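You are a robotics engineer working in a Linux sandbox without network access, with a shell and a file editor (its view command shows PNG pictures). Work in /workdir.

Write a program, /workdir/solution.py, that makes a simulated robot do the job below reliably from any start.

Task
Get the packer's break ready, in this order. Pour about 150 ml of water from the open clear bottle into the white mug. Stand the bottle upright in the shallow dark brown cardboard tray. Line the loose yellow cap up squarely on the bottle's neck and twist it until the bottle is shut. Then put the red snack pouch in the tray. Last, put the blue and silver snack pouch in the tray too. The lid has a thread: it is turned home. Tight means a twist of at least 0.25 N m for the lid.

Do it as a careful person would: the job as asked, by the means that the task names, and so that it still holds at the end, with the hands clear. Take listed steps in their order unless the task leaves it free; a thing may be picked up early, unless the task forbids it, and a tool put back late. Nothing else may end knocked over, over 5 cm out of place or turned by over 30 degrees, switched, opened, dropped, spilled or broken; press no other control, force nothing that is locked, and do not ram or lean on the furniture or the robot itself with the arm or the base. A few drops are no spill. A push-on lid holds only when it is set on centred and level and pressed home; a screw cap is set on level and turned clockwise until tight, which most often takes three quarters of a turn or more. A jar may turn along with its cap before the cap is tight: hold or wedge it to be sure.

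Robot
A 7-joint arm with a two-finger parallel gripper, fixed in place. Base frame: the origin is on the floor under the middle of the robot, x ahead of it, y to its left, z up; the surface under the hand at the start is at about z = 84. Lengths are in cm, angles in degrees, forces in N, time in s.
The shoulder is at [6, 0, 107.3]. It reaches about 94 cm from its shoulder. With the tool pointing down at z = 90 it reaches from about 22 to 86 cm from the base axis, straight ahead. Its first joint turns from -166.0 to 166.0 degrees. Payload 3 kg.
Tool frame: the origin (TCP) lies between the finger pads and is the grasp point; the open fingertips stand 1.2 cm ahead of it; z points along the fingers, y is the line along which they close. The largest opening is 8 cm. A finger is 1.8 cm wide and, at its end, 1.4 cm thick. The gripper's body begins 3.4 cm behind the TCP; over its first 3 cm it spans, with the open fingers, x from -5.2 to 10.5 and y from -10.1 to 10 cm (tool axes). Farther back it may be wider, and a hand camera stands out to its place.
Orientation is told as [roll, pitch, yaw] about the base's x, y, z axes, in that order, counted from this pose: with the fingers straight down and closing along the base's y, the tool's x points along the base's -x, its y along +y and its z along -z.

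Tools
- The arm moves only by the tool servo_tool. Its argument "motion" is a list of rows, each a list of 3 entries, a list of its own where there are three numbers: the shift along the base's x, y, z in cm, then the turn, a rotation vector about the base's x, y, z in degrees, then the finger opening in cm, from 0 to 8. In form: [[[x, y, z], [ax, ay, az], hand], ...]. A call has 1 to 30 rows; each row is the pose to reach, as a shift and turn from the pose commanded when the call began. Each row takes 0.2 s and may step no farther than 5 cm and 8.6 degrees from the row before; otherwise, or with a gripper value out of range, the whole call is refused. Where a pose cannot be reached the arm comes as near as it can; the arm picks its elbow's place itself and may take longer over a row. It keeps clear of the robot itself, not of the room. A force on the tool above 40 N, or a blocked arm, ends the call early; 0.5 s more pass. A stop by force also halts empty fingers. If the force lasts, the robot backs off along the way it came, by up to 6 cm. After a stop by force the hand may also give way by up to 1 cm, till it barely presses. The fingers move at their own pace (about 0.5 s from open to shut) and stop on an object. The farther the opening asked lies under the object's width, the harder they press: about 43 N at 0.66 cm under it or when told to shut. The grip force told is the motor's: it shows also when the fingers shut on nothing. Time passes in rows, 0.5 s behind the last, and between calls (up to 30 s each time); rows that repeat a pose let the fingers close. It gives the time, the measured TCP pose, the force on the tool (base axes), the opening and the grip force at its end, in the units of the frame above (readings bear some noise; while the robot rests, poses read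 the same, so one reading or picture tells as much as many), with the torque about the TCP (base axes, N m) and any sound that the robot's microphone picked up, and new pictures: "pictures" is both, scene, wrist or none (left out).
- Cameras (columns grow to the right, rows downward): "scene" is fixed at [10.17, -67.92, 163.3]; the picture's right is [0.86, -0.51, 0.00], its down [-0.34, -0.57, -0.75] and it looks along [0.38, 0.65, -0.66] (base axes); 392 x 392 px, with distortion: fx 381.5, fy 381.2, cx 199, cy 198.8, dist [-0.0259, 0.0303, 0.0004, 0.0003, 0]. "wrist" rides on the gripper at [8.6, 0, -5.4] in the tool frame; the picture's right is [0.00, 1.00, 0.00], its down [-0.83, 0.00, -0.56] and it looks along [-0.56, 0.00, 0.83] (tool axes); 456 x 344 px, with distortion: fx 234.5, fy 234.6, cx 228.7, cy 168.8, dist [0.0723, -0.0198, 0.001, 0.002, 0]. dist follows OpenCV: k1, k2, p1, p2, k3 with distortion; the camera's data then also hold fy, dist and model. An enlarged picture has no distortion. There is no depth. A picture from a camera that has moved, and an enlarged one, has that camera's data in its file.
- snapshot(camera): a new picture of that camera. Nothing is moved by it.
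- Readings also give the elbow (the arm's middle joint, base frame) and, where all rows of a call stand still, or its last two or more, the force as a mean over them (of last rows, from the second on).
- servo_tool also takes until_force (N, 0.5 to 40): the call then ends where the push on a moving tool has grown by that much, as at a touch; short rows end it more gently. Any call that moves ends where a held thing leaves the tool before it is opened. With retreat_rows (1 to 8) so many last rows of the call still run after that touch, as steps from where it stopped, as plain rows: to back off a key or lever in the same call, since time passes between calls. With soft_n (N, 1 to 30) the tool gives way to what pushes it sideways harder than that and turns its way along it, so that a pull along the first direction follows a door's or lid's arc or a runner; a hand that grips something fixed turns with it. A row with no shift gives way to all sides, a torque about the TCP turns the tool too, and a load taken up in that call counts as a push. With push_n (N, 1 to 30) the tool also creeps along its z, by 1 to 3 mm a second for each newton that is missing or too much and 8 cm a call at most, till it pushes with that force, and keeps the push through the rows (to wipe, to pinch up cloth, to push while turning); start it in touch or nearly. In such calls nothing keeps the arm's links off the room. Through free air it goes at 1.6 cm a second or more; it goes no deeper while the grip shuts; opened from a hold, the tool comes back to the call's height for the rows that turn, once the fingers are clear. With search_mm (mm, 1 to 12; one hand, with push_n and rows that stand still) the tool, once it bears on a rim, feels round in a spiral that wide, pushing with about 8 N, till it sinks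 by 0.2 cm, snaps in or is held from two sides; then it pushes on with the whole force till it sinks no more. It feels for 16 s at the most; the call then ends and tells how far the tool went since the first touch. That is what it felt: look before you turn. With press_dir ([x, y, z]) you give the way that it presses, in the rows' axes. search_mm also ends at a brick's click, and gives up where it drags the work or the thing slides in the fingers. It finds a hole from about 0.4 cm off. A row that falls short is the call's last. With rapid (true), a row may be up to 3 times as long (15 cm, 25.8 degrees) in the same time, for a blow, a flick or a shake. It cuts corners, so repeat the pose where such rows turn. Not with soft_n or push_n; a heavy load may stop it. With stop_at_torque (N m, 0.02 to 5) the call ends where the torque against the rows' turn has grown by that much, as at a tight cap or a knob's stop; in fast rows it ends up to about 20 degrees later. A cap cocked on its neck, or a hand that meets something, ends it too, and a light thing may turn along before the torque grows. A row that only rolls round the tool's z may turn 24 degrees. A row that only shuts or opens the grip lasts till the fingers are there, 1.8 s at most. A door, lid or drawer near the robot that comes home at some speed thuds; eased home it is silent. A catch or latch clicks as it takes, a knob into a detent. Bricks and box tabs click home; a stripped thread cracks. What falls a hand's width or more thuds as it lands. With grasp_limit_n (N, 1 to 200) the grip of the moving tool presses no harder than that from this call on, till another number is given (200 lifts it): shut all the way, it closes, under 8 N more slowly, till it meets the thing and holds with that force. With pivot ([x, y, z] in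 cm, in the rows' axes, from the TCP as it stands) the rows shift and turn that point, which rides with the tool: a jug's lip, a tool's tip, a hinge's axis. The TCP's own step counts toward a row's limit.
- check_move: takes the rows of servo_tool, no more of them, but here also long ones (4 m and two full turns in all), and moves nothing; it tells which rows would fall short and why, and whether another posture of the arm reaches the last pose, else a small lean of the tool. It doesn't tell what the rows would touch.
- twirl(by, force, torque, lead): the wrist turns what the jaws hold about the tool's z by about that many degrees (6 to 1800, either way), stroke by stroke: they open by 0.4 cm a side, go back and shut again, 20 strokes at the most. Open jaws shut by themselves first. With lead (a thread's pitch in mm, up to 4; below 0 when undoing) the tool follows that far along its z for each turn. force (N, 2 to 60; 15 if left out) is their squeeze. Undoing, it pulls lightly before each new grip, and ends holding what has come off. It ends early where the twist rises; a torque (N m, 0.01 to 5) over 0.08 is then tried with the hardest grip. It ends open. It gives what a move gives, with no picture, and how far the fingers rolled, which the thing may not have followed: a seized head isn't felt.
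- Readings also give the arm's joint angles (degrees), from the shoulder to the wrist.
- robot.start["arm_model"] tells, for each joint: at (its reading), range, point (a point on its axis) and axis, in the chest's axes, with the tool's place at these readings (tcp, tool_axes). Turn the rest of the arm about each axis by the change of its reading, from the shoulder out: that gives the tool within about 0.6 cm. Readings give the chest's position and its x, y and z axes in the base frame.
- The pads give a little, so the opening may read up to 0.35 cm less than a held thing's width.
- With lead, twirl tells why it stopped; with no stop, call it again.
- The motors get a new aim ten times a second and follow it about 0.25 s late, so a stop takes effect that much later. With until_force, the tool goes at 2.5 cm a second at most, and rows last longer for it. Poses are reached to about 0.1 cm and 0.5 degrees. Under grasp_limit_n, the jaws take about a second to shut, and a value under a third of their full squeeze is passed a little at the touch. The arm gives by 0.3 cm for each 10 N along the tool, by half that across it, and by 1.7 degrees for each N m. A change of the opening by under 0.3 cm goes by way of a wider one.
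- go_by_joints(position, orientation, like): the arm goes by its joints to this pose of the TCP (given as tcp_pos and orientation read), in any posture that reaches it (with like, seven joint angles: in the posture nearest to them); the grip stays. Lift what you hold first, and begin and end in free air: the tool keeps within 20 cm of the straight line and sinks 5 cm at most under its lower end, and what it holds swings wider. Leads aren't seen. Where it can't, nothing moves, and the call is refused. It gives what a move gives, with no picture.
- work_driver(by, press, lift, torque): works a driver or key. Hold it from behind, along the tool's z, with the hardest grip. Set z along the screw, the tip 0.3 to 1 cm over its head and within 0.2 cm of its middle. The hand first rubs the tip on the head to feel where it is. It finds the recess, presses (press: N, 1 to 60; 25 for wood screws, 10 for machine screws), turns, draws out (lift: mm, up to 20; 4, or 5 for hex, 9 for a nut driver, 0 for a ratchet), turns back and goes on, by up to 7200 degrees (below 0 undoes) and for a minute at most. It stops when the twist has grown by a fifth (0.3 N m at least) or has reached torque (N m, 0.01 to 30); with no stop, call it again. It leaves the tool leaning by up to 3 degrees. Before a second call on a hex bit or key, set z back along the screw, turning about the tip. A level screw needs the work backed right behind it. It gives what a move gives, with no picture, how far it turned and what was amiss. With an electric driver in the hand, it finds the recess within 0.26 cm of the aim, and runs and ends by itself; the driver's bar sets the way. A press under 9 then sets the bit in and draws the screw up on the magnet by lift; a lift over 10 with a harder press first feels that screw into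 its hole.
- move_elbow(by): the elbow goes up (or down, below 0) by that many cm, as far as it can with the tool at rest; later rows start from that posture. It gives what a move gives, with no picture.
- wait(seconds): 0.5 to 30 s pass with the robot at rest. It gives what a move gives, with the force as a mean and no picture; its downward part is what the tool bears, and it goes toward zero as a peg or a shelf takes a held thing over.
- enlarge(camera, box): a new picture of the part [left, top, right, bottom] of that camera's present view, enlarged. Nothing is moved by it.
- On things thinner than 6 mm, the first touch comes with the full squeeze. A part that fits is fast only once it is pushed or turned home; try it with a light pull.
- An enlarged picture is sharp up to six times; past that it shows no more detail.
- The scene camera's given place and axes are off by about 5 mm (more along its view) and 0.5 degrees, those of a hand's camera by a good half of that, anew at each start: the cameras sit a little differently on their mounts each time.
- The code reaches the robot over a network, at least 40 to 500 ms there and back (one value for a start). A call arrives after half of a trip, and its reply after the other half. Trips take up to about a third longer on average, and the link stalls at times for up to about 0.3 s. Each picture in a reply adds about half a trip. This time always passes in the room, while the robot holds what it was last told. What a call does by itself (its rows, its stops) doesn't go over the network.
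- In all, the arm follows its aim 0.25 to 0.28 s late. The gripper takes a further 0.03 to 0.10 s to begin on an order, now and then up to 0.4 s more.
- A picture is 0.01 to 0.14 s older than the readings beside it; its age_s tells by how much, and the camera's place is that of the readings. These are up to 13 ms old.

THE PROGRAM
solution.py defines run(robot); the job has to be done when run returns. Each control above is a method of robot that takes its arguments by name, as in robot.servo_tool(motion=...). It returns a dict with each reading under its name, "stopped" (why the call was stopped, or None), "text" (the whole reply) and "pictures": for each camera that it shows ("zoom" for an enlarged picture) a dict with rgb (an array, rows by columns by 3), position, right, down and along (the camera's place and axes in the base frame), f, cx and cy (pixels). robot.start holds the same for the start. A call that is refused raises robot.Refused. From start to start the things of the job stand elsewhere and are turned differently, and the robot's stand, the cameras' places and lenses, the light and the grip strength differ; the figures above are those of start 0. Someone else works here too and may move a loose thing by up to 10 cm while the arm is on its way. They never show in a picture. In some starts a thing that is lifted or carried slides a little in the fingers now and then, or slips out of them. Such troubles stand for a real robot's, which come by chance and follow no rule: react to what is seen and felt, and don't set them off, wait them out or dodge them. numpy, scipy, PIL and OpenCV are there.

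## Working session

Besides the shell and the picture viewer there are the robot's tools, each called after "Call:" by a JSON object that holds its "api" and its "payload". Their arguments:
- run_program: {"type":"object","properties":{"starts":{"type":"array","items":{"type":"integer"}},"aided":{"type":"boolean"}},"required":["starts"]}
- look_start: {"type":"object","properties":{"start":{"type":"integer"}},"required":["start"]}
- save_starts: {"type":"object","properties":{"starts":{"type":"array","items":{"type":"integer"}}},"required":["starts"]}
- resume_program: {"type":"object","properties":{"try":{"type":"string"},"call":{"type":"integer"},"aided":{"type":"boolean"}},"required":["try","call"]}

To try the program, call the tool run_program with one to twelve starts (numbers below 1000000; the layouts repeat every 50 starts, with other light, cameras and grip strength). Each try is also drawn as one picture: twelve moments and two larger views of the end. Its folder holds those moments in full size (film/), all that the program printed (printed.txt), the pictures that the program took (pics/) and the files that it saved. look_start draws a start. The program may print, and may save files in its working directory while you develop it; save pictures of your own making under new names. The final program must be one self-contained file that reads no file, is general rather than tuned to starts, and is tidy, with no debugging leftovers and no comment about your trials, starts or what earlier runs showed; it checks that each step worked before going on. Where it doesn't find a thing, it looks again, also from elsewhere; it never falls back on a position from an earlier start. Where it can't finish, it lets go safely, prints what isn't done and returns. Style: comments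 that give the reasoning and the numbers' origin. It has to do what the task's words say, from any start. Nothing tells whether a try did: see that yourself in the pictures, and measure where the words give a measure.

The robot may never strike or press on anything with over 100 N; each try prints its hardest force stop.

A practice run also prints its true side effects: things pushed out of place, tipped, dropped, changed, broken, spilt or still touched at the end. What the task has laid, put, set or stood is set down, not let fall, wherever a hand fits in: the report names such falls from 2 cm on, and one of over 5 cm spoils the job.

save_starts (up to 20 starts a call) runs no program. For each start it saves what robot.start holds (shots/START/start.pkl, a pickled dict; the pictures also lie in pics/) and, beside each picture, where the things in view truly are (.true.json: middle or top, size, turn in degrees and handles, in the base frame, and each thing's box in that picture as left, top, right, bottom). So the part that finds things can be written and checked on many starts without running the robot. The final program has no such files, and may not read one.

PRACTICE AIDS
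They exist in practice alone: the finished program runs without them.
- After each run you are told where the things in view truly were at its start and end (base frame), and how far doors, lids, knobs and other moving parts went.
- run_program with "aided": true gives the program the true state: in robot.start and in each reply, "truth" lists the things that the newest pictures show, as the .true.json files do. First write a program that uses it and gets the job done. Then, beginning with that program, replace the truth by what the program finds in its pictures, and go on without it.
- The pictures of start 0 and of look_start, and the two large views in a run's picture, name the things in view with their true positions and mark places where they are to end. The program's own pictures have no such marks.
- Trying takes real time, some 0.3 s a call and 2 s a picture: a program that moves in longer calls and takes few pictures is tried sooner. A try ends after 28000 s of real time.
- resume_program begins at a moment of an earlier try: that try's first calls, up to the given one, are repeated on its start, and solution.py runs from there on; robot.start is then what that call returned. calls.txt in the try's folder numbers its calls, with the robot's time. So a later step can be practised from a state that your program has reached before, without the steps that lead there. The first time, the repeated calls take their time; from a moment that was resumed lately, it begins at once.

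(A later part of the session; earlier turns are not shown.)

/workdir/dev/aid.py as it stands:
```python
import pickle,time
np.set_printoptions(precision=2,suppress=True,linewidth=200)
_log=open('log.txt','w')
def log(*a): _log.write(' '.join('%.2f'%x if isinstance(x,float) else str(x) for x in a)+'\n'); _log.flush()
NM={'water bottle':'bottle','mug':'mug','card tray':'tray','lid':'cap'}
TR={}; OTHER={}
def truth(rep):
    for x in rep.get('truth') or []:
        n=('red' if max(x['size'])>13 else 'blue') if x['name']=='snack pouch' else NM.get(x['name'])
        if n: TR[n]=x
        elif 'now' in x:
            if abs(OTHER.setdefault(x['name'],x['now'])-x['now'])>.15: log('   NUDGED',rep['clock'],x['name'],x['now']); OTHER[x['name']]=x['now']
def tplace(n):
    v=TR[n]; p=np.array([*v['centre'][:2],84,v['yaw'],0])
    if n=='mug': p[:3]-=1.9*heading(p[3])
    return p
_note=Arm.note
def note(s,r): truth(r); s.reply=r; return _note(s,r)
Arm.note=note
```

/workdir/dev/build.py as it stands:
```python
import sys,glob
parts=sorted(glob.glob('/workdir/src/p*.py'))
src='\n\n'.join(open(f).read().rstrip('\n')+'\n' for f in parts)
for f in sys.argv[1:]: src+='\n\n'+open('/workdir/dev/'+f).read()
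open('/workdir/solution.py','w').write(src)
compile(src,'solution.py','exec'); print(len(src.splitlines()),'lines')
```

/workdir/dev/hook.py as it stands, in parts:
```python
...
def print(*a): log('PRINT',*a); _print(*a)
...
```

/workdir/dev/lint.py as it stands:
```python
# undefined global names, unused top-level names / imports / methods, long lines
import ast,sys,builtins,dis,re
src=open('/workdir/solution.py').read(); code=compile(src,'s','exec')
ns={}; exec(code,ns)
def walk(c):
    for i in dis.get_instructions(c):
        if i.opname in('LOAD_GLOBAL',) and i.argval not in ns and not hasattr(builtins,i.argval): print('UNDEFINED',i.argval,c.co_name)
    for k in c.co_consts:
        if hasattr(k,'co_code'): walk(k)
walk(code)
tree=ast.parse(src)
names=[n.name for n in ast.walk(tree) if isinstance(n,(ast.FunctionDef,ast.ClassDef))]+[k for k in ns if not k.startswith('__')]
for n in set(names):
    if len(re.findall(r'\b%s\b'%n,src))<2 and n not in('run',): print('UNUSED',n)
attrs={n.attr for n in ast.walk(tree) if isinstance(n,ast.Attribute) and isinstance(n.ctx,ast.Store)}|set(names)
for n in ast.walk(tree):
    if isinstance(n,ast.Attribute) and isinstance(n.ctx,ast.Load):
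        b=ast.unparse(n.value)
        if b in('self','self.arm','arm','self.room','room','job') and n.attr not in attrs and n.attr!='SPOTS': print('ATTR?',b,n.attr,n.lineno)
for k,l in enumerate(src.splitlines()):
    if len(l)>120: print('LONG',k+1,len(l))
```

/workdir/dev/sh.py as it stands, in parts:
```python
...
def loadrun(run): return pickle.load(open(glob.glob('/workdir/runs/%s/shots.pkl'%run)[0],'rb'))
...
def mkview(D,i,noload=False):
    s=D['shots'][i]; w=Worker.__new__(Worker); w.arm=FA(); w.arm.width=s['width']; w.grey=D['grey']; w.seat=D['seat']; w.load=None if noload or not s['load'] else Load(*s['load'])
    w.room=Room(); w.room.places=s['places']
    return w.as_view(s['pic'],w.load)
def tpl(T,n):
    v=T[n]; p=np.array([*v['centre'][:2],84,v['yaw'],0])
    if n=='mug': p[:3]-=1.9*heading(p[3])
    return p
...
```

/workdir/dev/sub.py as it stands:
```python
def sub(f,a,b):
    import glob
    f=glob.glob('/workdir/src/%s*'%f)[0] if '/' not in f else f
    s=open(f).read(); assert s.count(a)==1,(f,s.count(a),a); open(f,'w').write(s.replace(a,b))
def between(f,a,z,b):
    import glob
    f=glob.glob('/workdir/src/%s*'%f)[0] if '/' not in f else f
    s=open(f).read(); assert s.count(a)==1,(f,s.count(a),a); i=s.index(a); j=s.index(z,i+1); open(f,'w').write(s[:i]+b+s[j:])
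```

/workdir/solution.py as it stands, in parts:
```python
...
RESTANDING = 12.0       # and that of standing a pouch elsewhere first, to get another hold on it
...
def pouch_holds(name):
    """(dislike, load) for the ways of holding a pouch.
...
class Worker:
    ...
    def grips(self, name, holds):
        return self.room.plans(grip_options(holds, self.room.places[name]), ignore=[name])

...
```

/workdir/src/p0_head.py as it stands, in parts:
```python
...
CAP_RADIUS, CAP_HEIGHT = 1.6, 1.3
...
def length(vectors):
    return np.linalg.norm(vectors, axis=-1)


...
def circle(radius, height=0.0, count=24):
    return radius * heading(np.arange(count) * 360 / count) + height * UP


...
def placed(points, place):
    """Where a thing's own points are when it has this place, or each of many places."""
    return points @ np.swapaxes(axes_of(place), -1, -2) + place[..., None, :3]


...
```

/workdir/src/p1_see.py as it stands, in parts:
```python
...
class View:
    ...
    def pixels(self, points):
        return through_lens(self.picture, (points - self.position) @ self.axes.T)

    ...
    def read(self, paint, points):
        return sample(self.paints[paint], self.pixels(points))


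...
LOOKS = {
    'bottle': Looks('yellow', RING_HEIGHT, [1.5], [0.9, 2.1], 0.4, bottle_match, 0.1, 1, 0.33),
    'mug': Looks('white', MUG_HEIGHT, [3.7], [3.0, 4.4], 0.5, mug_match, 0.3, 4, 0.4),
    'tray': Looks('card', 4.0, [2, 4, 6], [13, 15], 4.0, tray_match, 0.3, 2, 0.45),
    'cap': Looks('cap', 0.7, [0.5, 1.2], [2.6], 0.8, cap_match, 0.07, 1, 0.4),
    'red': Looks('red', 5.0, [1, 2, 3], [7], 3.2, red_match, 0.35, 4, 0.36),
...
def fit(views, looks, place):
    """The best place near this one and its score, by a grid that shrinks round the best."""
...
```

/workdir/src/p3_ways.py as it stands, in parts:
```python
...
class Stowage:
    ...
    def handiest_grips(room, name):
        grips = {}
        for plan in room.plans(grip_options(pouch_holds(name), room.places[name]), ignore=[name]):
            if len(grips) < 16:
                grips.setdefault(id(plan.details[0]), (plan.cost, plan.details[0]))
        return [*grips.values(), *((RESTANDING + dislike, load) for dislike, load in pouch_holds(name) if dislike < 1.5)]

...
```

```bash
cd /workdir; cat dev/inj.py; python3 dev/build.py; python3 dev/lint.py; cd dev; timeout 500 python3 mock.py 1 10
```

```text
import os,re
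_st=re.findall(r'start(\d+)',os.getcwd()); log('cwd',os.getcwd())
INJ=None
def _inj(job):
    global INJ
    if INJ is None:
        t=job.robot.start['tcp_pos']; k=int(abs(t[0]*100+t[1]*100))%3
        INJ=set([['bottle','tray'],['mug','cap'],['red','blue']][k]); log('INJ',INJ)
    return INJ
_rng=np.random.default_rng(int(time.time()))
def _shift(job,name):
    r=job.room
    for _ in range(100):
        d=place_at(_rng.uniform(3,10)*heading(_rng.uniform(0,360)),_rng.uniform(-15,15)); P=placed(circle(1,5)*([10.5,7,1] if name=='tray' else [4,4,1]),r.places[name]+d)
        if r.gaps(P[None],0,[name]).min()>3 and length((r.places[name]+d)[:2]-[6,0])<88: break
    log('   SHORT-INJECT',name,d); r.places[name]=r.places[name]+d; job.sightings[name]=[]; return d
_take=Worker.take
def take(s,name,holds):
    if name in _inj(s): INJ.remove(name); _shift(s,name)
    return _take(s,name,holds)
Worker.take=take
_sp=Worker.scene_place
def scene_place(s,name):
    r=_sp(s,name)
    if name in _inj(s) and r is not None: INJ.remove(name); r=r+_shift(s,name)
    return r
Worker.scene_place=scene_place
1705 lines
LONG 989 121
10  gras 0 0 10 gras 0 2 gras 18 s9 gras 13 s11 h29 100s
```

```bash
cd /workdir; sed -n 989p solution.py; cd dev; python3 - <<'E'
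from sub import *
sub('p3',"""        return [*grips.values(), *((RESTANDING + dislike, load) for dislike, load in pouch_holds(name) if dislike < 1.5)]""",
"""        others = [(RESTANDING + dislike, load) for dislike, load in pouch_holds(name) if dislike < 1.5]
        return [*grips.values(), *others]""")
sub('/workdir/dev/inj.py',"[['bottle','tray'],['mug','cap'],['red','blue']][k]","[['mug'],['mug','cap'],[]][k]")
E
cd ..; python3 dev/build.py aid.py hook.py inj.py
```

```text
        return [*grips.values(), *((RESTANDING + dislike, load) for dislike, load in pouch_holds(name) if dislike < 1.5)]
1835 lines
```

Call:
{"api": "run_program", "payload": {"starts": [217,204,127,132,115,135], "aided": true}}

```text
start 217: the program ran to its end; ended at 672 s after 319 calls; force stops 0; side effects: none; picture: runs/031_start217/film.png
truly, at the start (base frame, cm): water bottle middle [33.0, 33.3, 94.6], turned 96.0 degrees; mug middle [62.8, 16.0, 88.7], turned 42.0 degrees; card tray inside top [66.9, 42.5, 84.4], turned -99.0 degrees; snack pouch middle [35.0, 53.0, 91.1], turned 54.0 degrees; card tray middle [66.9, 42.5, 86.7], turned -99.0 degrees; snack pouch middle [49.9, 7.5, 89.5], turned 170.0 degrees
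truly, at the end (base frame, cm): water bottle middle [66.9, 36.1, 95.0], turned -109.0 degrees; mug middle [62.8, 16.0, 88.7], turned 42.0 degrees; card tray inside top [66.7, 42.4, 84.4], turned -99.0 degrees; snack pouch middle [71.1, 48.1, 91.4], turned 49.0 degrees; card tray middle [66.7, 42.4, 86.7], turned -99.0 degrees; snack pouch middle [64.8, 49.0, 89.9], turned 94.0 degrees; lid middle [66.9, 36.1, 105.4], turned 23.0 degrees; small carton left flap middle [76.9, 21.4, 99.0], turned to 108.0 degrees (shut 0.0, open 110.0); ochre carton right flap middle [33.1, 88.8, 110.3], turned to 217.2 degrees (shut 0.0, open 150.0)
truly, parts that move: small carton front flap turns from 0 (shut) to 110 (open) degrees: 104 at the start, 104 to 104 on the way, 104 at the end; small carton right flap turns from 0 (shut) to 110 (open) degrees: 98 at the start, 98 to 98 on the way, 98 at the end; small carton left flap turns from 0 (shut) to 110 (open) degrees: 108 at the start, 108 to 108 on the way, 108 at the end; small carton back flap turns from 0 (shut) to 110 (open) degrees: 102 at the start, 102 to 102 on the way, 102 at the end; scanner trigger slides from 0 (shut) to 4 (open) mm: -0 at the start, -0 to -0 on the way, -0 at the end; ctrl key slides from 0 (shut) to 3 (open) mm: -0 at the start, -0 to -0 on the way, -0 at the end; alt key slides from 0 (shut) to 3 (open) mm: -0 at the start, -0 to -0 on the way, -0 at the end; shift key slides from 0 (shut) to 3 (open) mm: -0 at the start, -0 to -0 on the way, -0 at the end
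The break is ready.

start 204: the program ran to its end; ended at 689 s after 302 calls; force stops 0; side effects: none; picture: runs/031_start204/film.png
truly, at the start (base frame, cm): water bottle middle [25.6, 40.7, 94.6], turned -105.0 degrees; mug middle [44.2, 33.8, 88.7], turned 52.0 degrees; card tray inside top [56.9, 53.6, 84.4], turned 37.0 degrees; snack pouch middle [37.1, 65.9, 91.1], turned 104.0 degrees; card tray middle [56.9, 53.6, 86.7], turned 37.0 degrees; snack pouch middle [54.6, 29.7, 89.5], turned 15.0 degrees; lid middle [22.6, 50.9, 84.6], turned -45.0 degrees
truly, at the end (base frame, cm): water bottle middle [53.6, 47.2, 95.0], turned -82.0 degrees; mug middle [44.2, 33.8, 88.7], turned 52.0 degrees; card tray inside top [56.8, 53.3, 84.4], turned 37.0 degrees; snack pouch middle [56.9, 56.9, 91.4], turned 50.0 degrees; card tray middle [56.8, 53.3, 86.7], turned 37.0 degrees; snack pouch middle [49.9, 51.6, 89.9], turned -112.0 degrees; lid middle [53.6, 47.2, 105.4], turned 85.0 degrees; huge carton right flap middle [31.5, 97.5, 97.5], turned to 241.0 degrees (shut 0.0, open 150.0); wide carton right flap middle [31.7, 99.1, 104.0], turned to 226.2 degrees (shut 0.0, open 150.0); ochre carton right flap middle [29.6, 99.3, 110.3], turned to 217.2 degrees (shut 0.0, open 150.0); large carton right flap middle [28.3, 101.3, 113.9], turned to 214.3 degrees (shut 0.0, open 150.0); tall carton right flap middle [26.5, 102.9, 117.8], turned to 213.3 degrees (shut 0.0, open 150.0)
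truly, parts that move: small carton front flap turns from 0 (shut) to 110 (open) degrees: 104 at the start, 104 to 104 on the way, 104 at the end; small carton left flap turns from 0 (shut) to 110 (open) degrees: 108 at the start, 108 to 108 on the way, 108 at the end; small carton back flap turns from 0 (shut) to 110 (open) degrees: 102 at the start, 102 to 102 on the way, 102 at the end; small carton right flap turns from 0 (shut) to 110 (open) degrees: 98 at the start, 98 to 98 on the way, 98 at the end; huge carton right flap turns from 0 (shut) to 150 (open) degrees: 241 at the start, 241 to 241 on the way, 241 at the end; wide carton right flap turns from 0 (shut) to 150 (open) degrees: 226.2 at the start, 226.2 to 226.2 on the way, 226.2 at the end; ochre carton right flap turns from 0 (shut) to 150 (open) degrees: 217.2 at the start, 217.2 to 217.2 on the way, 217.2 at the end; large carton right flap turns from 0 (shut) to 150 (open) degrees: 214.3 at the start, 214.3 to 214.3 on the way, 214.3 at the end
The break is ready.

start 127: the program ran to its end; ended at 725 s after 316 calls; force stops 0; side effects: none; picture: runs/031_start127/film.png
truly, at the start (base frame, cm): water bottle middle [34.9, 25.6, 94.6], turned -47.0 degrees; mug middle [44.3, 14.9, 88.7], turned -177.0 degrees; card tray inside top [78.8, 41.0, 84.4], turned 6.0 degrees; snack pouch middle [46.6, 64.7, 91.1], turned -54.0 degrees; card tray middle [78.8, 41.0, 86.7], turned 6.0 degrees; snack pouch middle [67.1, -3.1, 89.5], turned 17.0 degrees; lid middle [26.1, 40.3, 84.6], turned -45.0 degrees
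truly, at the end (base frame, cm): water bottle middle [85.0, 39.1, 95.0], turned -14.0 degrees; mug middle [44.3, 14.9, 88.7], turned -177.0 degrees; card tray inside top [78.7, 40.9, 84.4], turned 5.0 degrees; snack pouch middle [78.1, 40.6, 91.4], turned -104.0 degrees; card tray middle [78.7, 40.9, 86.7], turned 5.0 degrees; snack pouch middle [72.2, 42.8, 89.9], turned -128.0 degrees; lid middle [85.0, 39.1, 105.4], turned 52.0 degrees; small carton left flap middle [76.9, 21.4, 99.0], turned to 108.0 degrees (shut 0.0, open 110.0); small carton back flap middle [88.2, 19.6, 99.5], turned to 102.0 degrees (shut 0.0, open 110.0); ctrl key middle [100.4, 43.6, 85.7], slid to -0.0 (shut 0.0, open 0.3); shift key middle [102.3, 44.4, 85.7], slid to -0.0 (shut 0.0, open 0.3); alt key middle [102.4, 41.6, 85.7], slid to -0.0 (shut 0.0, open 0.3); caps key middle [103.3, 46.1, 85.7], slid to -0.0 (shut 0.0, open 0.3); small carton front flap middle [78.6, 10.1, 99.5], turned to 104.0 degrees (shut 0.0, open 110.0); small carton middle [83.4, 14.9, 90.2], turned -45.0 degrees; tab key middle [104.4, 47.6, 85.7], slid to -0.0 (shut 0.0, open 0.3)
truly, parts that move: small carton front flap turns from 0 (shut) to 110 (open) degrees: 104 at the start, 104 to 104 on the way, 104 at the end; small carton left flap turns from 0 (shut) to 110 (open) degrees: 108 at the start, 108 to 108 on the way, 108 at the end; small carton back flap turns from 0 (shut) to 110 (open) degrees: 102 at the start, 102 to 102 on the way, 102 at the end; small carton right flap turns from 0 (shut) to 110 (open) degrees: 98 at the start, 98 to 98 on the way, 98 at the end; ctrl key slides from 0 (shut) to 3 (open) mm: -0 at the start, -0 to -0 on the way, -0 at the end; alt key slides from 0 (shut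) to 3 (open) mm: -0 at the start, -0 to -0 on the way, -0 at the end; shift key slides from 0 (shut) to 3 (open) mm: -0 at the start, -0 to -0 on the way, -0 at the end; caps key slides from 0 (shut) to 3 (open) mm: -0 at the start, -0 to -0 on the way, -0 at the end
The break is ready.

start 132: the program ran to its end; ended at 689 s after 314 calls; force stops 0; side effects: none; picture: runs/031_start132/film.png
truly, at the start (base frame, cm): water bottle middle [40.9, 19.6, 94.6], turned 82.0 degrees; mug middle [55.7, -20.2, 88.7], turned -174.0 degrees; card tray inside top [82.8, 32.8, 84.4], turned 44.0 degrees; snack pouch middle [53.8, 26.7, 91.1], turned 81.0 degrees; card tray middle [82.8, 32.8, 86.7], turned 44.0 degrees; snack pouch middle [77.8, -39.4, 89.5], turned 111.0 degrees
truly, at the end (base frame, cm): water bottle middle [85.4, 38.8, 95.0], turned -1.0 degrees; mug middle [55.7, -20.2, 88.7], turned -174.0 degrees; card tray inside top [82.7, 32.7, 84.4], turned 44.0 degrees; snack pouch middle [81.7, 28.5, 91.4], turned 106.0 degrees; card tray middle [82.7, 32.7, 86.7], turned 44.0 degrees; snack pouch middle [76.7, 31.4, 89.9], turned 84.0 degrees; lid middle [85.4, 38.8, 105.4], turned -127.0 degrees; wide carton right flap middle [45.9, 56.7, 104.0], turned to 226.2 degrees (shut 0.0, open 150.0); huge carton right flap middle [45.6, 55.1, 97.5], turned to 241.0 degrees (shut 0.0, open 150.0); ochre carton right flap middle [43.7, 56.9, 110.3], turned to 217.2 degrees (shut 0.0, open 150.0); large carton right flap middle [42.4, 58.9, 113.9], turned to 214.3 degrees (shut 0.0, open 150.0); tall carton right flap middle [40.6, 60.5, 117.8], turned to 213.3 degrees (shut 0.0, open 150.0); loose spare cable middle [101.6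, 61.5, 84.2]
truly, parts that move: tall carton right flap turns from 0 (shut) to 150 (open) degrees: 213.3 at the start, 213.3 to 213.3 on the way, 213.3 at the end; large carton right flap turns from 0 (shut) to 150 (open) degrees: 214.3 at the start, 214.3 to 214.3 on the way, 214.3 at the end; ochre carton right flap turns from 0 (shut) to 150 (open) degrees: 217.2 at the start, 217.2 to 217.2 on the way, 217.2 at the end; wide carton right flap turns from 0 (shut) to 150 (open) degrees: 226.2 at the start, 226.2 to 226.2 on the way, 226.2 at the end; tall carton front flap turns from 0 (shut) to 150 (open) degrees: 211.3 at the start, 211.3 to 211.3 on the way, 211.3 at the end; large carton front flap turns from 0 (shut) to 150 (open) degrees: 213.3 at the start, 213.3 to 213.3 on the way, 213.3 at the end; huge carton right flap turns from 0 (shut) to 150 (open) degrees: 241 at the start, 241 to 241 on the way, 241 at the end; small carton front flap turns from 0 (shut) to 110 (open) degrees: 104 at the start, 104 to 104 on the way, 104 at the end
The break is ready.

start 115: the program ran to its end; ended at 317 s after 224 calls; force stops 0; side effects: none; picture: runs/031_start115/film.png
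truly, at the start (base frame, cm): water bottle middle [40.9, 40.0, 94.6], turned 93.0 degrees; mug middle [37.1, 24.5, 88.7], turned -67.0 degrees; card tray inside top [76.3, 50.4, 84.4], turned 13.0 degrees; snack pouch middle [61.9, 71.4, 91.1], turned -167.0 degrees; card tray middle [76.3, 50.4, 86.7], turned 13.0 degrees; snack pouch middle [45.4, 30.7, 89.5], turned 49.0 degrees
truly, at the end (base frame, cm): water bottle middle [9.4, 34.1, 10.6], turned 75.0 degrees; mug middle [37.1, 24.5, 88.7], turned -67.0 degrees; card tray inside top [76.3, 50.4, 84.4], turned 13.0 degrees; snack pouch middle [61.9, 71.4, 91.1], turned -167.0 degrees; card tray middle [76.3, 50.4, 86.7], turned 13.0 degrees; snack pouch middle [45.4, 30.7, 89.5], turned 49.0 degrees
truly, parts that move: small carton front flap turns from 0 (shut) to 110 (open) degrees: 104 at the start, 104 to 104 on the way, 104 at the end; small carton left flap turns from 0 (shut) to 110 (open) degrees: 108 at the start, 108 to 108 on the way, 108 at the end; small carton back flap turns from 0 (shut) to 110 (open) degrees: 102 at the start, 102 to 102 on the way, 102 at the end; ochre carton right flap turns from 0 (shut) to 150 (open) degrees: 217.2 at the start, 217.2 to 217.2 on the way, 217.2 at the end; wide carton right flap turns from 0 (shut) to 150 (open) degrees: 226.2 at the start, 226.2 to 226.2 on the way, 226.2 at the end; huge carton right flap turns from 0 (shut) to 150 (open) degrees: 241 at the start, 241 to 241 on the way, 241 at the end; large carton right flap turns from 0 (shut) to 150 (open) degrees: 214.3 at the start, 214.3 to 214.3 on the way, 214.3 at the end; tall carton right flap turns from 0 (shut) to 150 (open) degrees: 213.3 at the start, 213.3 to 213.3 on the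 way, 213.3 at the end
Trouble: the bottle is not in the fingers
Trouble: nowhere to be seen: bottle
Not done: pouring the water, standing the bottle in the tray, shutting the bottle, putting the red pouch in the tray, putting the blue pouch in the tray

start 135: the program ran to its end; ended at 2234 s after 1406 calls; force stops 0; side effects: none; picture: runs/031_start135/film.png
truly, at the start (base frame, cm): water bottle middle [18.0, 36.8, 94.6], turned -29.0 degrees; mug middle [26.4, 45.4, 88.7], turned 54.0 degrees; card tray inside top [59.4, 61.7, 84.4], turned 54.0 degrees; snack pouch middle [38.9, 73.5, 91.1], turned 9.0 degrees; card tray middle [59.4, 61.7, 86.7], turned 54.0 degrees; snack pouch middle [37.3, 22.0, 89.5], turned -65.0 degrees; small carton left flap middle [52.2, 32.0, 99.0], turned to 108.0 degrees (shut 0.0, open 110.0); small carton front flap middle [53.9, 20.6, 99.5], turned to 104.0 degrees (shut 0.0, open 110.0); lid middle [1.4, 50.9, 84.6], turned -45.0 degrees; small carton back flap middle [63.4, 30.2, 99.5], turned to 102.0 degrees (shut 0.0, open 110.0)
truly, at the end (base frame, cm): water bottle middle [60.7, 68.5, 95.0], turned 44.0 degrees; mug middle [26.4, 45.4, 88.7], turned 54.0 degrees; card tray inside top [59.4, 61.7, 84.4], turned 54.0 degrees; snack pouch middle [38.9, 73.5, 91.1], turned 9.0 degrees; card tray middle [59.4, 61.7, 86.7], turned 54.0 degrees; snack pouch middle [37.3, 22.0, 89.5], turned -65.0 degrees; lid middle [-1.8, 53.5, 84.6], turned -86.0 degrees
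truly, parts that move: small carton left flap turns from 0 (shut) to 110 (open) degrees: 108 at the start, 108 to 108 on the way, 108 at the end; small carton front flap turns from 0 (shut) to 110 (open) degrees: 104 at the start, 104 to 104 on the way, 104 at the end; small carton back flap turns from 0 (shut) to 110 (open) degrees: 102 at the start, 102 to 102 on the way, 102 at the end; small carton right flap turns from 0 (shut) to 110 (open) degrees: 98 at the start, 98 to 98 on the way, 98 at the end; ochre carton right flap turns from 0 (shut) to 150 (open) degrees: 217.2 at the start, 217.2 to 217.2 on the way, 217.2 at the end; huge carton right flap turns from 0 (shut) to 150 (open) degrees: 241 at the start, 241 to 241 on the way, 241 at the end; wide carton right flap turns from 0 (shut) to 150 (open) degrees: 226.2 at the start, 226.2 to 226.2 on the way, 226.2 at the end; large carton right flap turns from 0 (shut) to 150 (open) degrees: 214.3 at the start, 214.3 to 214.3 on the way, 214.3 at the end
Trouble: the cap is not in the fingers
Trouble: the cap does not go over the neck
Trouble: the cap does not go over the neck
Trouble: the cap does not go over the neck
Trouble: the cap does not go over the neck
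Not done: shutting the bottle, putting the red pouch in the tray, putting the blue pouch in the tray
```

```bash
cd /workdir; python3 dev/lg.py 031 | cut -c1-200 | awk '/start135/{c=0} {c++} c<45'; echo; cut -c1-200 runs/031_start115/log.txt | head -50
```

```text
== 031_start115
 min bot 0.00#25 mug 0.76#14 tra 0.88#14 cap 0.84#14 red 0.76#14 blu 0.69#14 sbot 0.78#17
 weights []  | sq ['27'] | costs 0.1 | seat tries 0
 rel0  []
   ~~PRINT Trouble: the bottle is not in the fingers
    SOUND 113.80 heard thud, thud
   <bot 0.00 #25>~~~~~~~~~~~~~~~<bot 0.00 #40>~~~~~~~~~~~~~~~<bot 0.00 #55>~~~~~~~~~~~~~~~<bot 0.00 #70>PRINT Trouble: nowhere to be seen: bottle
   PRINT Not done: pouring the water, standing the bottle in the tray, shutting the bottle, putting the red pouch in the tray, putting the blue pouch in the tray
== 031_start127
 min bot 0.48#14 mug 0.56#19 tra 0.63#65 cap 0.54#40 red 0.50#44 blu 0.58#14 sbot 0.60#16 scap 0.53#37 sred 0.36#51 sblu 0.83#59
 weights [4.12, 3.48, 2.7] ml 145 | sq ['23'] | costs 0.2 0.5 11.4 0.5 1.9 12.9 11.6 8.4 9.9 7.9 | seat tries 2
 rel0 0 [68, 136, 204, 242, 292, 294]
== 031_start132
 min bot 0.62#14 mug 0.69#19 tra 0.68#59 cap 0.66#43 red 0.51#14 blu 0.63#66 sbot 0.52#16 scap 0.55#40 sred 0.41#54 sblu 0.81#63
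 weights [4.11, 3.26, 2.66] ml 148 | sq ['34'] | costs 0.2 0.5 0.5 11.5 0.9 1.9 15.0 15.9 14.5 16.8 15.0 | seat tries 2
 rel0 225 [295, 359, 63, 100, 126]
    SHORT-INJECT mug [ 6.66 2.68 0. -14.16 0. ]
    128 inspect(mug) -> True [ 57.51 -20.07 84. 182.49 0. ] ERR -0.08 -0.07 -3 
   <blu 0.63 #66> 676 inspect(blue) -> True [76.47 31.57 84.4 79.22 0. ] ERR -0.23 0.17 -4 cpu7
== 031_start135
 min bot 0.44#14 mug 0.56#19 tra 0.64#57 cap 0.00#59 red 0.61#14 blu 0.71#14 sbot 0.77#17 scap 0.00#30
 weights [4.11, 3.16, 2.75, 2.68] ml 146 | sq ['40'] | costs 2.2 0.5 0.6 28.1 0.4 0.4 0.4 13.1 0.4 13.8 0.4 0.4 16.6 0.4 0.4 17.6 0.3 | seat tries 316
 rel0 355 []
    SHORT-INJECT mug [ 2.69 -2.71 0. -3.94 0. ]
   <mug 0.67 #21> 119 inspect(mug) -> True [ 25.35 44.12 84. 133.62 0. ] ERR 0.07 0.26 79 
    SHORT-INJECT cap [ 3.51 -7.37 0. 13.84 0. ]
   <0.00 #30> 318 still_there(cap) -> False [ 4.44 43.61 84. 13.84 0. ] ERR 3.04 -7.29 0 
    330 inspect(cap) -> True [ 1.21 50.83 84. 0. 0. ] ERR -0.19 -0.07 0 
    SOUND 350.30 heard thud
   PRINT Trouble: the cap is not in the fingers
   <cap 0.56 #41> 371 inspect(cap) -> True [ 3.25 51.62 84. 0. 0. ] ERR -0.25 -0.18 0 tilt180 
   <0.47 #44> 389 still_there(cap) -> True [ 3.41 51.95 84. 0. 0. ] ERR -0.09 0.15 0 tilt180 
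   <0.42 #45> 393 still_there(cap) -> True [ 3.46 51.94 84. 0. 0. ] ERR -0.04 0.14 0 tilt180 
   <0.65 #46> 395 still_there(cap) -> True [ 3.48 51.97 84. 0. 0. ] ERR -0.02 0.17 0 tilt180 
   PRINT Trouble: the cap does not go over the neck
    SHORT 820.60 [ 60.89 68.6 111.47] [ 61.08 68.71 114. ] [ 36.3 65.8 47.2 27.7 -30.5 62.3 -201.1]
   ~~ SOUND 830.20 heard thud
   <cap 0.53 #63> 861 inspect(cap) -> False [-1.93 53.58 84. 0. 0. ] ERR -0.33 -0.02 0 tilt180 
    861 inspect(cap) -> True [-1.93 53.58 84. 0. 0. ] ERR -0.33 -0.02 0 tilt180 
   <0.49 #66> 883 still_there(cap) -> True [-1.24 53.83 84. 0. 0. ] ERR 0.36 0.23 0 tilt180 
   <0.45 #67> 886 still_there(cap) -> True [-1.43 53.82 84. 0. 0. ] ERR 0.17 0.22 0 tilt180 
   <0.63 #68> 888 still_there(cap) -> True [-1.78 53.63 84. 0. 0. ] ERR -0.18 0.03 0 tilt180 
   PRINT Trouble: the cap does not go over the neck
    SHORT 1316.80 [ 60.94 68.43 112.24] [ 61.01 68.61 114. ] [ 36.4 65. 45.8 27.7 -28.6 62.6 -201.4]
   <cap 0.58 #81> 1360 inspect(cap) -> False [-2.23 53.34 84. 0. 0. ] ERR -0.33 -0.06 0 tilt180 
   <0.51 #84> 1378 still_there(cap) -> True [-1.49 53.68 84. 0. 0. ] ERR 0.41 0.28 0 tilt180 
   <0.41 #85> 1381 still_there(cap) -> True [-1.48 53.49 84. 0. 0. ] ERR 0.42 0.09 0 tilt180 
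   <0.65 #86> 1384 still_there(cap) -> True [-1.86 53.6 84. 0. 0. ] ERR 0.04 0.20 0 tilt180 
   PRINT Trouble: the cap does not go over the neck
    SHORT 1811.00 [ 60.73 68.59 112.13] [ 60.97 68.67 114. ] [ 35. 67.4 56.3 27. -39.9 64. -199.7]
   <cap 0.54 #99> 1850 inspect(cap) -> False [-2.01 53.51 84. 0. 0. ] ERR -0.31 0.01 0 tilt180 
   <0.52 #102> 1870 still_there(cap) -> True [-1.34 53.8 84. 0. 0. ] ERR 0.36 0.30 0 tilt180 
   <0.44 #103> 1873 still_there(cap) -> True [-1.57 53.73 84. 0. 0. ] ERR 0.13 0.23 0 tilt180 
   <0.64 #104> 1875 still_there(cap) -> True [-1.91 53.48 84. 0. 0. ] ERR -0.21 -0.02 0 tilt180 
   PRINT Trouble: the cap does not go over the neck
    SHORT 2215.70 [ 60.88 68.36 112.33] [ 61. 68.44 114. ] [ 34.8 68.7 61.4 25.5 -44.9 65.5 -199.5]
   PRINT Not done: shutting the bottle, putting the red pouch in the tray, putting the blue pouch in the tray
== 031_start204
 min bot 0.73#14 mug 0.65#19 tra 0.65#64 cap 0.64#44 red 0.63#53 blu 0.60#62 sbot 0.65#16 scap 0.54#51 sred 0.42#50 sblu 0.79#58
 weights [4.13, 3.27, 2.82, 2.59] ml 157 | sq ['24'] | costs 0.3 0.5 0.5 0.5 8.1 0.4 0.6 18.5 18.4 14.4 13.3 | seat tries 5
 rel0 294 [33, 128, 177, 194]
    SHORT-INJECT mug [-2.2 -8.35 0. 13.64 0. ]
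   <mug 0.65 #23> 129 inspect(mug) -> False [43.08 32.32 84. 12.19 0. ] ERR 0.05 0.02 -39 

cwd /workdir/runs/031_start115
~~~~~~~~~~~~~~~<bot 0.61 #14><mug 0.76 #14><tra 0.88 #14><cap 0.84 #14><red 0.76 #14><blu 0.69 #14>   52 survey([6]) -> None seat [-0.01 -0.59  0.11  0.01]
     bottle [40.89 39.83 84.    0.    0.  ] ERR -0.01 -0.17 0
     mug [ 36.39  25.84  84.   292.87   0.  ] ERR 0.04 -0.41 0
     tray [76.32 50.16 84.   12.89  0.  ] ERR 0.02 -0.24 0
     cap [22.56 43.53 84.    0.    0.  ] 
     red [ 61.68  71.08  84.   192.42   0.  ] ERR -0.22 -0.32 0
     blue [45.35 30.51 84.   49.18  0.  ] ERR -0.05 -0.19 0 cpu39
INJ {'mug', 'cap'}
~~~   93  go([66]) -> Plan(0.1 (bottle:180/90,-45) q[106  25 -32 103 -61 109 -54])  
<1.52 #15>   94  still_there(bottle) -> True [40.96 39.97 84.    0.    0.  ] ERR 0.06 -0.03 0 
<0.97 #16>   98  still_there(bottle) -> True [41.04 39.98 84.    0.    0.  ] ERR 0.14 -0.02 0 
<0.78 #17>  101  still_there(bottle) -> True [41.1  40.02 84.    0.    0.  ] ERR 0.20 0.02 0 
  108  lift() -> None w3.85 sq27 foot[41.1  40.06 96.1 ] bottle[41.0, 40.2, 101.4] y90 t0 
~~PRINT Trouble: the bottle is not in the fingers
   SOUND 113.80 heard thud, thud
  116 let_go() -> None  
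~~  122  go([292]) -> Plan(0.1 None q[ 38   9 -13 109  22 109  23])  
<mug 0.80 #19>  125 inspect(mug) -> False [ 36.4   26.09  84.   296.28   0.  ] ERR 0.04 -0.16 3 
~  130  go([200]) -> Plan(0.1 None q[ 86 -27 -27 133  32  96  60])  
<bot 0.06 #21>~  136  go([131]) -> Plan(0.2 None q[ 63 -33 -11 127  41 103  72])  
<bot 0.04 #23>~  144  go([77]) -> Plan(0.4 None q[ 57 -27  -9 109  45 115  79])  
<bot 0.00 #25>~~~~~~~~~~~~~~~<bot 0.00 #40>~~~~~~~~~~~~~~~<bot 0.00 #55>~~~~~~~~~~~~~~~<bot 0.00 #70>PRINT Trouble: nowhere to be seen: bottle
PRINT Not done: pouring the water, standing the bottle in the tray, shutting the bottle, putting the red pouch in the tray, putting the blue pouch in the tray
```

```bash
cd /workdir; grep -n -A14 "330 inspect(cap)" runs/031_start135/log.txt | cut -c1-200; awk '{print substr($0,1,220)}' runs/031_start135/calls.txt | grep -E " (34[0-9]|35[0-5])\.[0-9]" | head -20; awk '{print substr($0,1,220)}' runs/031_start115/calls.txt | sed -n 55,68p; ls runs/031_start135 runs/031_start135/film; grep -h -E "check_hold\(\[0. 0. 3|lift.*bottle" runs/031*/log.txt runs/025*/log.txt | cut -c1-150
```

```text
148 341.1 s servo_tool
149 341.3 s snapshot
150 345.5 s servo_tool
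151 346.4 s servo_tool
152 347.7 s servo_tool
153 350.3 s servo_tool
154 351.8 s servo_tool
155 354.3 s servo_tool
55 98.5 s servo_tool
56 98.8 s snapshot
57 100.9 s servo_tool
58 101.2 s snapshot
59 103.4 s servo_tool
60 105.2 s servo_tool
61 107.8 s servo_tool
62 109.6 s go_by_joints
63 112.4 s go_by_joints
64 113.8 s servo_tool
65 115.7 s servo_tool
66 119.0 s go_by_joints
67 121.3 s go_by_joints
68 122.5 s servo_tool
runs/031_start135:
calls.txt
film
film.png
log.txt
pics
printed.txt
shots.pkl
solution.py

runs/031_start135/film:
00_0s.png
01_45s.png
02_107s.png
03_249s.png
04_367s.png
05_562s.png
06_770s.png
07_1111s.png
08_1298s.png
09_1597s.png
10_1867s.png
11_2234s.png
  108  lift() -> None w3.85 sq27 foot[41.1  40.06 96.1 ] bottle[41.0, 40.2, 101.4] y90 t0 
  108  lift() -> None w5.96 sq23 foot[34.94 25.55 96.05] bottle[34.9, 25.6, 106.7] y-46 t1 
  123  check_hold([0. 0. 3.]) -> None w5.96 sq23 foot[48.76 14.5  99.81] bottle[48.7, 14.6, 110.4] y-91 t1 
  259  check_hold([0. 0. 3.]) -> None w5.93 sq22 foot[74.49 39.3  95.9 ] bottle[74.4, 39.4, 106.4] y15 t0 
  100  lift() -> None w5.99 sq34 foot[40.98 19.79 95.93] bottle[41.0, 19.7, 106.6] y82 t0 
  133  check_hold([0. 0. 3.]) -> None w5.84 sq34 foot[ 59.93 -20.72  99.24] bottle[60.0, -20.8, 110.0] y30 t2 
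  268  check_hold([0. 0. 3.]) -> None w5.84 sq34 foot[78.05 30.21 96.45] bottle[78.1, 30.1, 107.0] y30 t0 
   99  lift() -> None w5.83 sq40 foot[17.99 36.73 95.84] bottle[18.0, 36.8, 106.4] y-30 t0 
  124  check_hold([0. 0. 3.]) -> None w5.82 sq40 foot[24.1  41.83 98.83] bottle[24.1, 41.9, 109.3] y-15 t0 
  283  check_hold([0. 0. 3.]) -> None w5.84 sq40 foot[61.1  66.47 96.41] bottle[61.1, 66.6, 106.9] y45 t0 
  102  lift() -> None w6.08 sq24 foot[25.57 40.72 95.91] bottle[25.5, 40.7, 106.5] y-105 t0 
  148  check_hold([0. 0. 3.]) -> None w6.08 sq25 foot[40.83 31.01 99.64] bottle[40.8, 31.1, 110.2] y-120 t0 
  322  check_hold([0. 0. 3.]) -> None w6.10 sq24 foot[53.68 49.73 95.9 ] bottle[53.4, 49.7, 106.5] y-66 t0 
   94  lift() -> None w5.95 sq38 foot[32.87 33.33 95.96] bottle[33.0, 33.3, 106.6] y96 t0 
  128  check_hold([0. 0. 3.]) -> None w5.86 sq38 foot[63.06 16.66 99.67] bottle[62.9, 16.7, 110.2] y-104 t0 
  302  check_hold([0. 0. 3.]) -> None w5.84 sq37 foot[65.09 37.87 95.34] bottle[65.0, 37.9, 106.0] y-75 t1 
  120  check_hold([0. 0. 3.]) -> None w5.98 sq20 foot[48.6  11.49 99.64] bottle[48.6, 11.6, 110.2] y92 t0 
  260  check_hold([0. 0. 3.]) -> None w5.94 sq19 foot[71.23 46.01 96.33] bottle[71.1, 46.0, 106.8] y-150 t0 
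  155  check_hold([0. 0. 3.]) -> None w6.11 sq25 foot[40.68 31.2  99.36] bottle[40.7, 31.2, 110.0] y-123 t0 
  368  check_hold([0. 0. 3.]) -> None w6.05 sq24 foot[53.65 49.04 96.48] bottle[53.6, 49.1, 107.0] y-83 t0 
  110  check_hold([0. 0. 3.]) -> None w5.83 sq43 foot[55.6  24.57 99.61] bottle[55.5, 24.6, 110.2] y166 t0 
  280  check_hold([0. 0. 3.]) -> None w5.77 sq43 foot[44.2  44.25 96.28] bottle[44.6, 44.3, 106.6] y165 t0 
  123  check_hold([0. 0. 3.]) -> None w6.11 sq24 foot[44.7  22.62 99.8 ] bottle[44.8, 22.7, 110.3] y146 t1 
  338  check_hold([0. 0. 3.]) -> None w6.08 sq24 foot[61.95 59.57 96.23] bottle[62.0, 59.5, 106.8] y-19 t1 
  121  check_hold([0. 0. 3.]) -> None w5.93 sq43 foot[51.21 11.44 99.88] bottle[51.3, 11.5, 110.4] y-114 t0 
  292  check_hold([0. 0. 3.]) -> None w5.93 sq43 foot[55.96 64.55 96.36] bottle[55.9, 64.5, 106.9] y66 t0 
  118  check_hold([0. 0. 3.]) -> None w5.94 sq38 foot[63.53 12.95 99.82] bottle[63.4, 12.8, 110.4] y-24 t0 
  336  check_hold([0. 0. 3.]) -> None w5.85 sq37 foot[67.82 37.   96.24] bottle[67.7, 37.2, 106.8] y-120 t0 
```

```bash
cd /workdir; grep -n -A14 "330  *inspect(cap)" runs/031_start135/log.txt | cut -c1-200; cd dev; python3 sh.py 031_start135 3 - 37 38 41 44 45 46
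```

```text
54:<cap 0.60 #34>  330   inspect(cap) -> False [ 1.21 50.83 84.    0.    0.  ] ERR -0.19 -0.07 0 
55:  330  inspect(cap) -> True [ 1.21 50.83 84.    0.    0.  ] ERR -0.19 -0.07 0 
56-~  334  go([68]) -> Plan(0.4 (cap:180/34,-105) q[ 82  17  10 100   7  96  17])  
57-<0.70 #35>  335  still_there(cap) -> True [ 1.69 51.   84.    0.    0.  ] ERR 0.29 0.10 0 
58-<0.62 #36>  339  still_there(cap) -> True [ 1.59 50.97 84.    0.    0.  ] ERR 0.19 0.07 0 
59-<0.69 #37>  341  still_there(cap) -> True [ 1.55 50.97 84.    0.    0.  ] ERR 0.15 0.07 0 
60-   SOUND 350.30 heard thud
61-PRINT Trouble: the cap is not in the fingers
62-  354 let_go() -> None  
63-~  360  go([104]) -> Plan(0.1 None q[ 55  26  -1  93 -60  33 -97])  
64-<tra 0.67 #39>  362 inspect(tray) -> False [59.38 61.66 84.   53.79  0.  ] ERR -0.02 -0.04 0 
65-~~  369  go([233]) -> Plan(0.1 None q[ 85  29  -5  92  29 102  29])  
66-<cap 0.56 #41>  371 inspect(cap) -> True [ 3.25 51.62 84.    0.    0.  ] ERR -0.25 -0.18 0 tilt180 
67-~~  379  go([66]) -> Plan(0.2 None q[  71   39  -21   64  -28   44 -122])  
68-<bot 1.44 #43>  381 inspect(bottle) -> False [60.83 68.54 84.4   0.    0.  ] ERR 0.03 0.04 0 
69-~  388  go([68]) -> Plan(0.4 (cap:180/34,-90) q[81 19 13 97 -2 99  5])  
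```

View /workdir/dev/t.png

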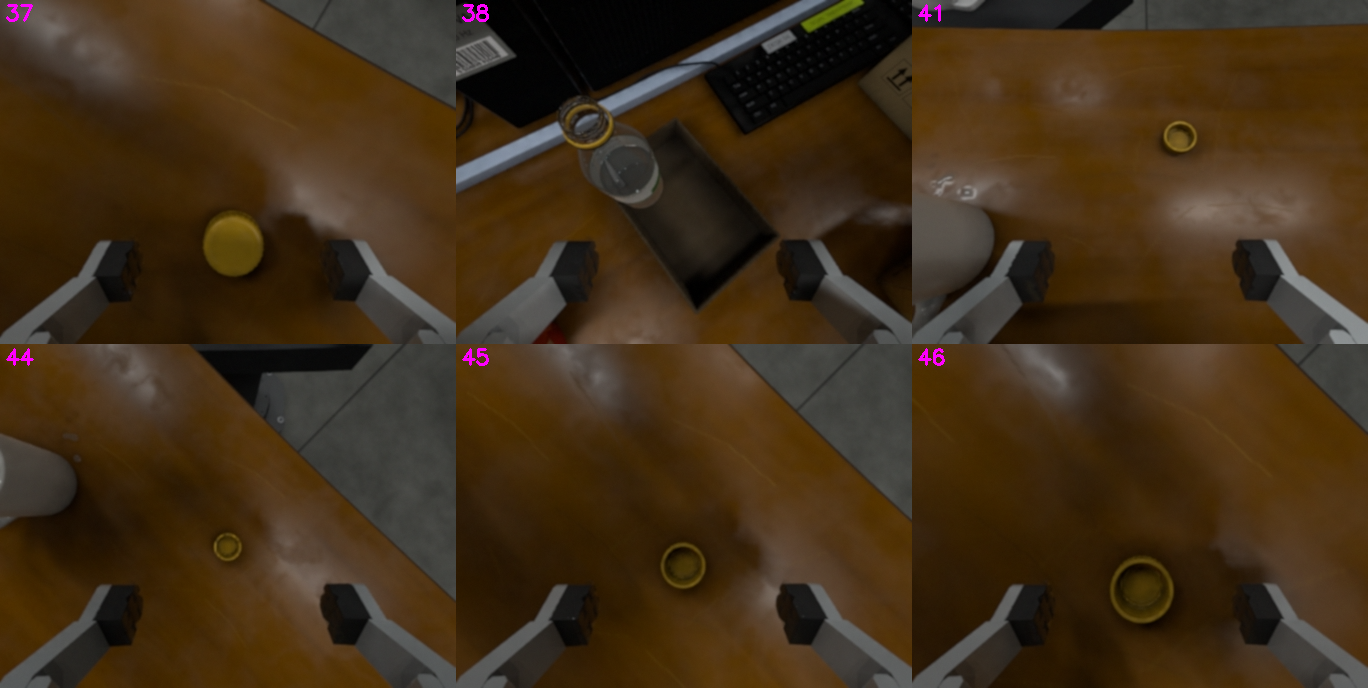

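```bash
cd /workdir/dev
cat > t_up.py <<'E'
from sh import *
R=[]
for run in sorted(glob.glob('/workdir/runs/0[23][135]_*')):
    try: D=loadrun(run.split('/')[-1])
    except Exception: continue
    for i,s in enumerate(D['shots']):
        if 'cap' not in s['T'] or s['T']['cap']['centre'][2]>86 or s['load'] or 'cap' not in s['places'] or i<20: continue
        p=tpl(s['T'],'cap'); d=length(np.array(s['pic']['position'])-p[:3])
        if d>32: continue
        v=mkview(D,i); px=v.pixels(p[:3])
        if not(30<px[0]<426 and 30<px[1]<314): continue
        p,sc=fit([v],LOOKS['cap'],p)
        if sc<.3: continue
        prof=[np.nanmean(v.read('shade',placed(circle(r,CAP_HEIGHT),p))) for r in (0.3,.8,1.,1.15,1.3,1.45)]
        R.append([s['T']['cap']['tilt'],d,sc,*(np.array(prof[:-1])-prof[-1])])
R=np.array(R)
for t in (0,180):
  for lo,hi in((0,14),(14,20),(20,33)):
    X=R[(abs(R[:,0]-t)<20)&(R[:,1]>lo)&(R[:,1]<=hi)]; print(t,lo,len(X),'min',X[:,2:].min(0),'max',X[:,2:].max(0))
E
python3 t_up.py
```

```text
0 0 25 min [ 0.52   nan   nan -0.24 -0.22 -0.06] max [0.76  nan  nan 0.63 0.6  0.55]
0 14 25 min [0.58 0.05 0.04 0.04 0.04 0.07] max [0.7  0.48 0.5  0.49 0.48 0.4 ]
0 20 38 min [0.56 0.28 0.29 0.26 0.23 0.11] max [0.84 0.54 0.53 0.51 0.42 0.33]
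180 0 4 min [ 0.62  0.34  0.04 -0.01  0.03  0.06] max [0.67 0.59 0.46 0.42 0.45 0.3 ]
180 14 4 min [ 0.4   0.1  -0.16 -0.22 -0.14 -0.01] max [0.43 0.4  0.18 0.11 0.17 0.14]
180 20 13 min [ 0.35   nan -0.78 -0.2   0.04  0.04] max [0.81  nan 0.25 0.32 0.29 0.13]/workdir/dev/t_up.py:14: RuntimeWarning: Mean of empty slice
  prof=[np.nanmean(v.read('shade',placed(circle(r,CAP_HEIGHT),p))) for r in (0.3,.8,1.,1.15,1.3,1.45)]
```

```bash
cd /workdir/dev; python3 - <<'E'
s=open('t_up.py').read()
i=s.index("        prof="); j=s.index("R=np.array(R)")
s=s[:i]+"""        sh=v.read('shade',placed(np.linspace(circle(0.3,CAP_HEIGHT),circle(CAP_RADIUS,CAP_HEIGHT),14),p))
        x=(sh-np.minimum.accumulate(sh)).max(0)
        if np.isfinite(x).all(): R.append([s['T']['cap']['tilt'],d,sc,x.mean(),np.median(x)])
"""+s[j:]
open('t_up.py','w').write(s)
E
python3 t_up.py
```

```text
0 0 24 min [0.64 0.05 0.04] max [0.76 0.16 0.13]
0 14 24 min [0.6  0.02 0.02] max [0.7  0.08 0.1 ]
0 20 36 min [0.56 0.01 0.01] max [0.84 0.04 0.04]
180 0 4 min [0.62 0.62 0.61] max [0.67 0.85 0.8 ]
180 14 4 min [0.4  0.54 0.53] max [0.43 0.75 0.73]
180 20 12 min [0.35 0.29 0.29] max [0.81 0.72 0.9 ]
```

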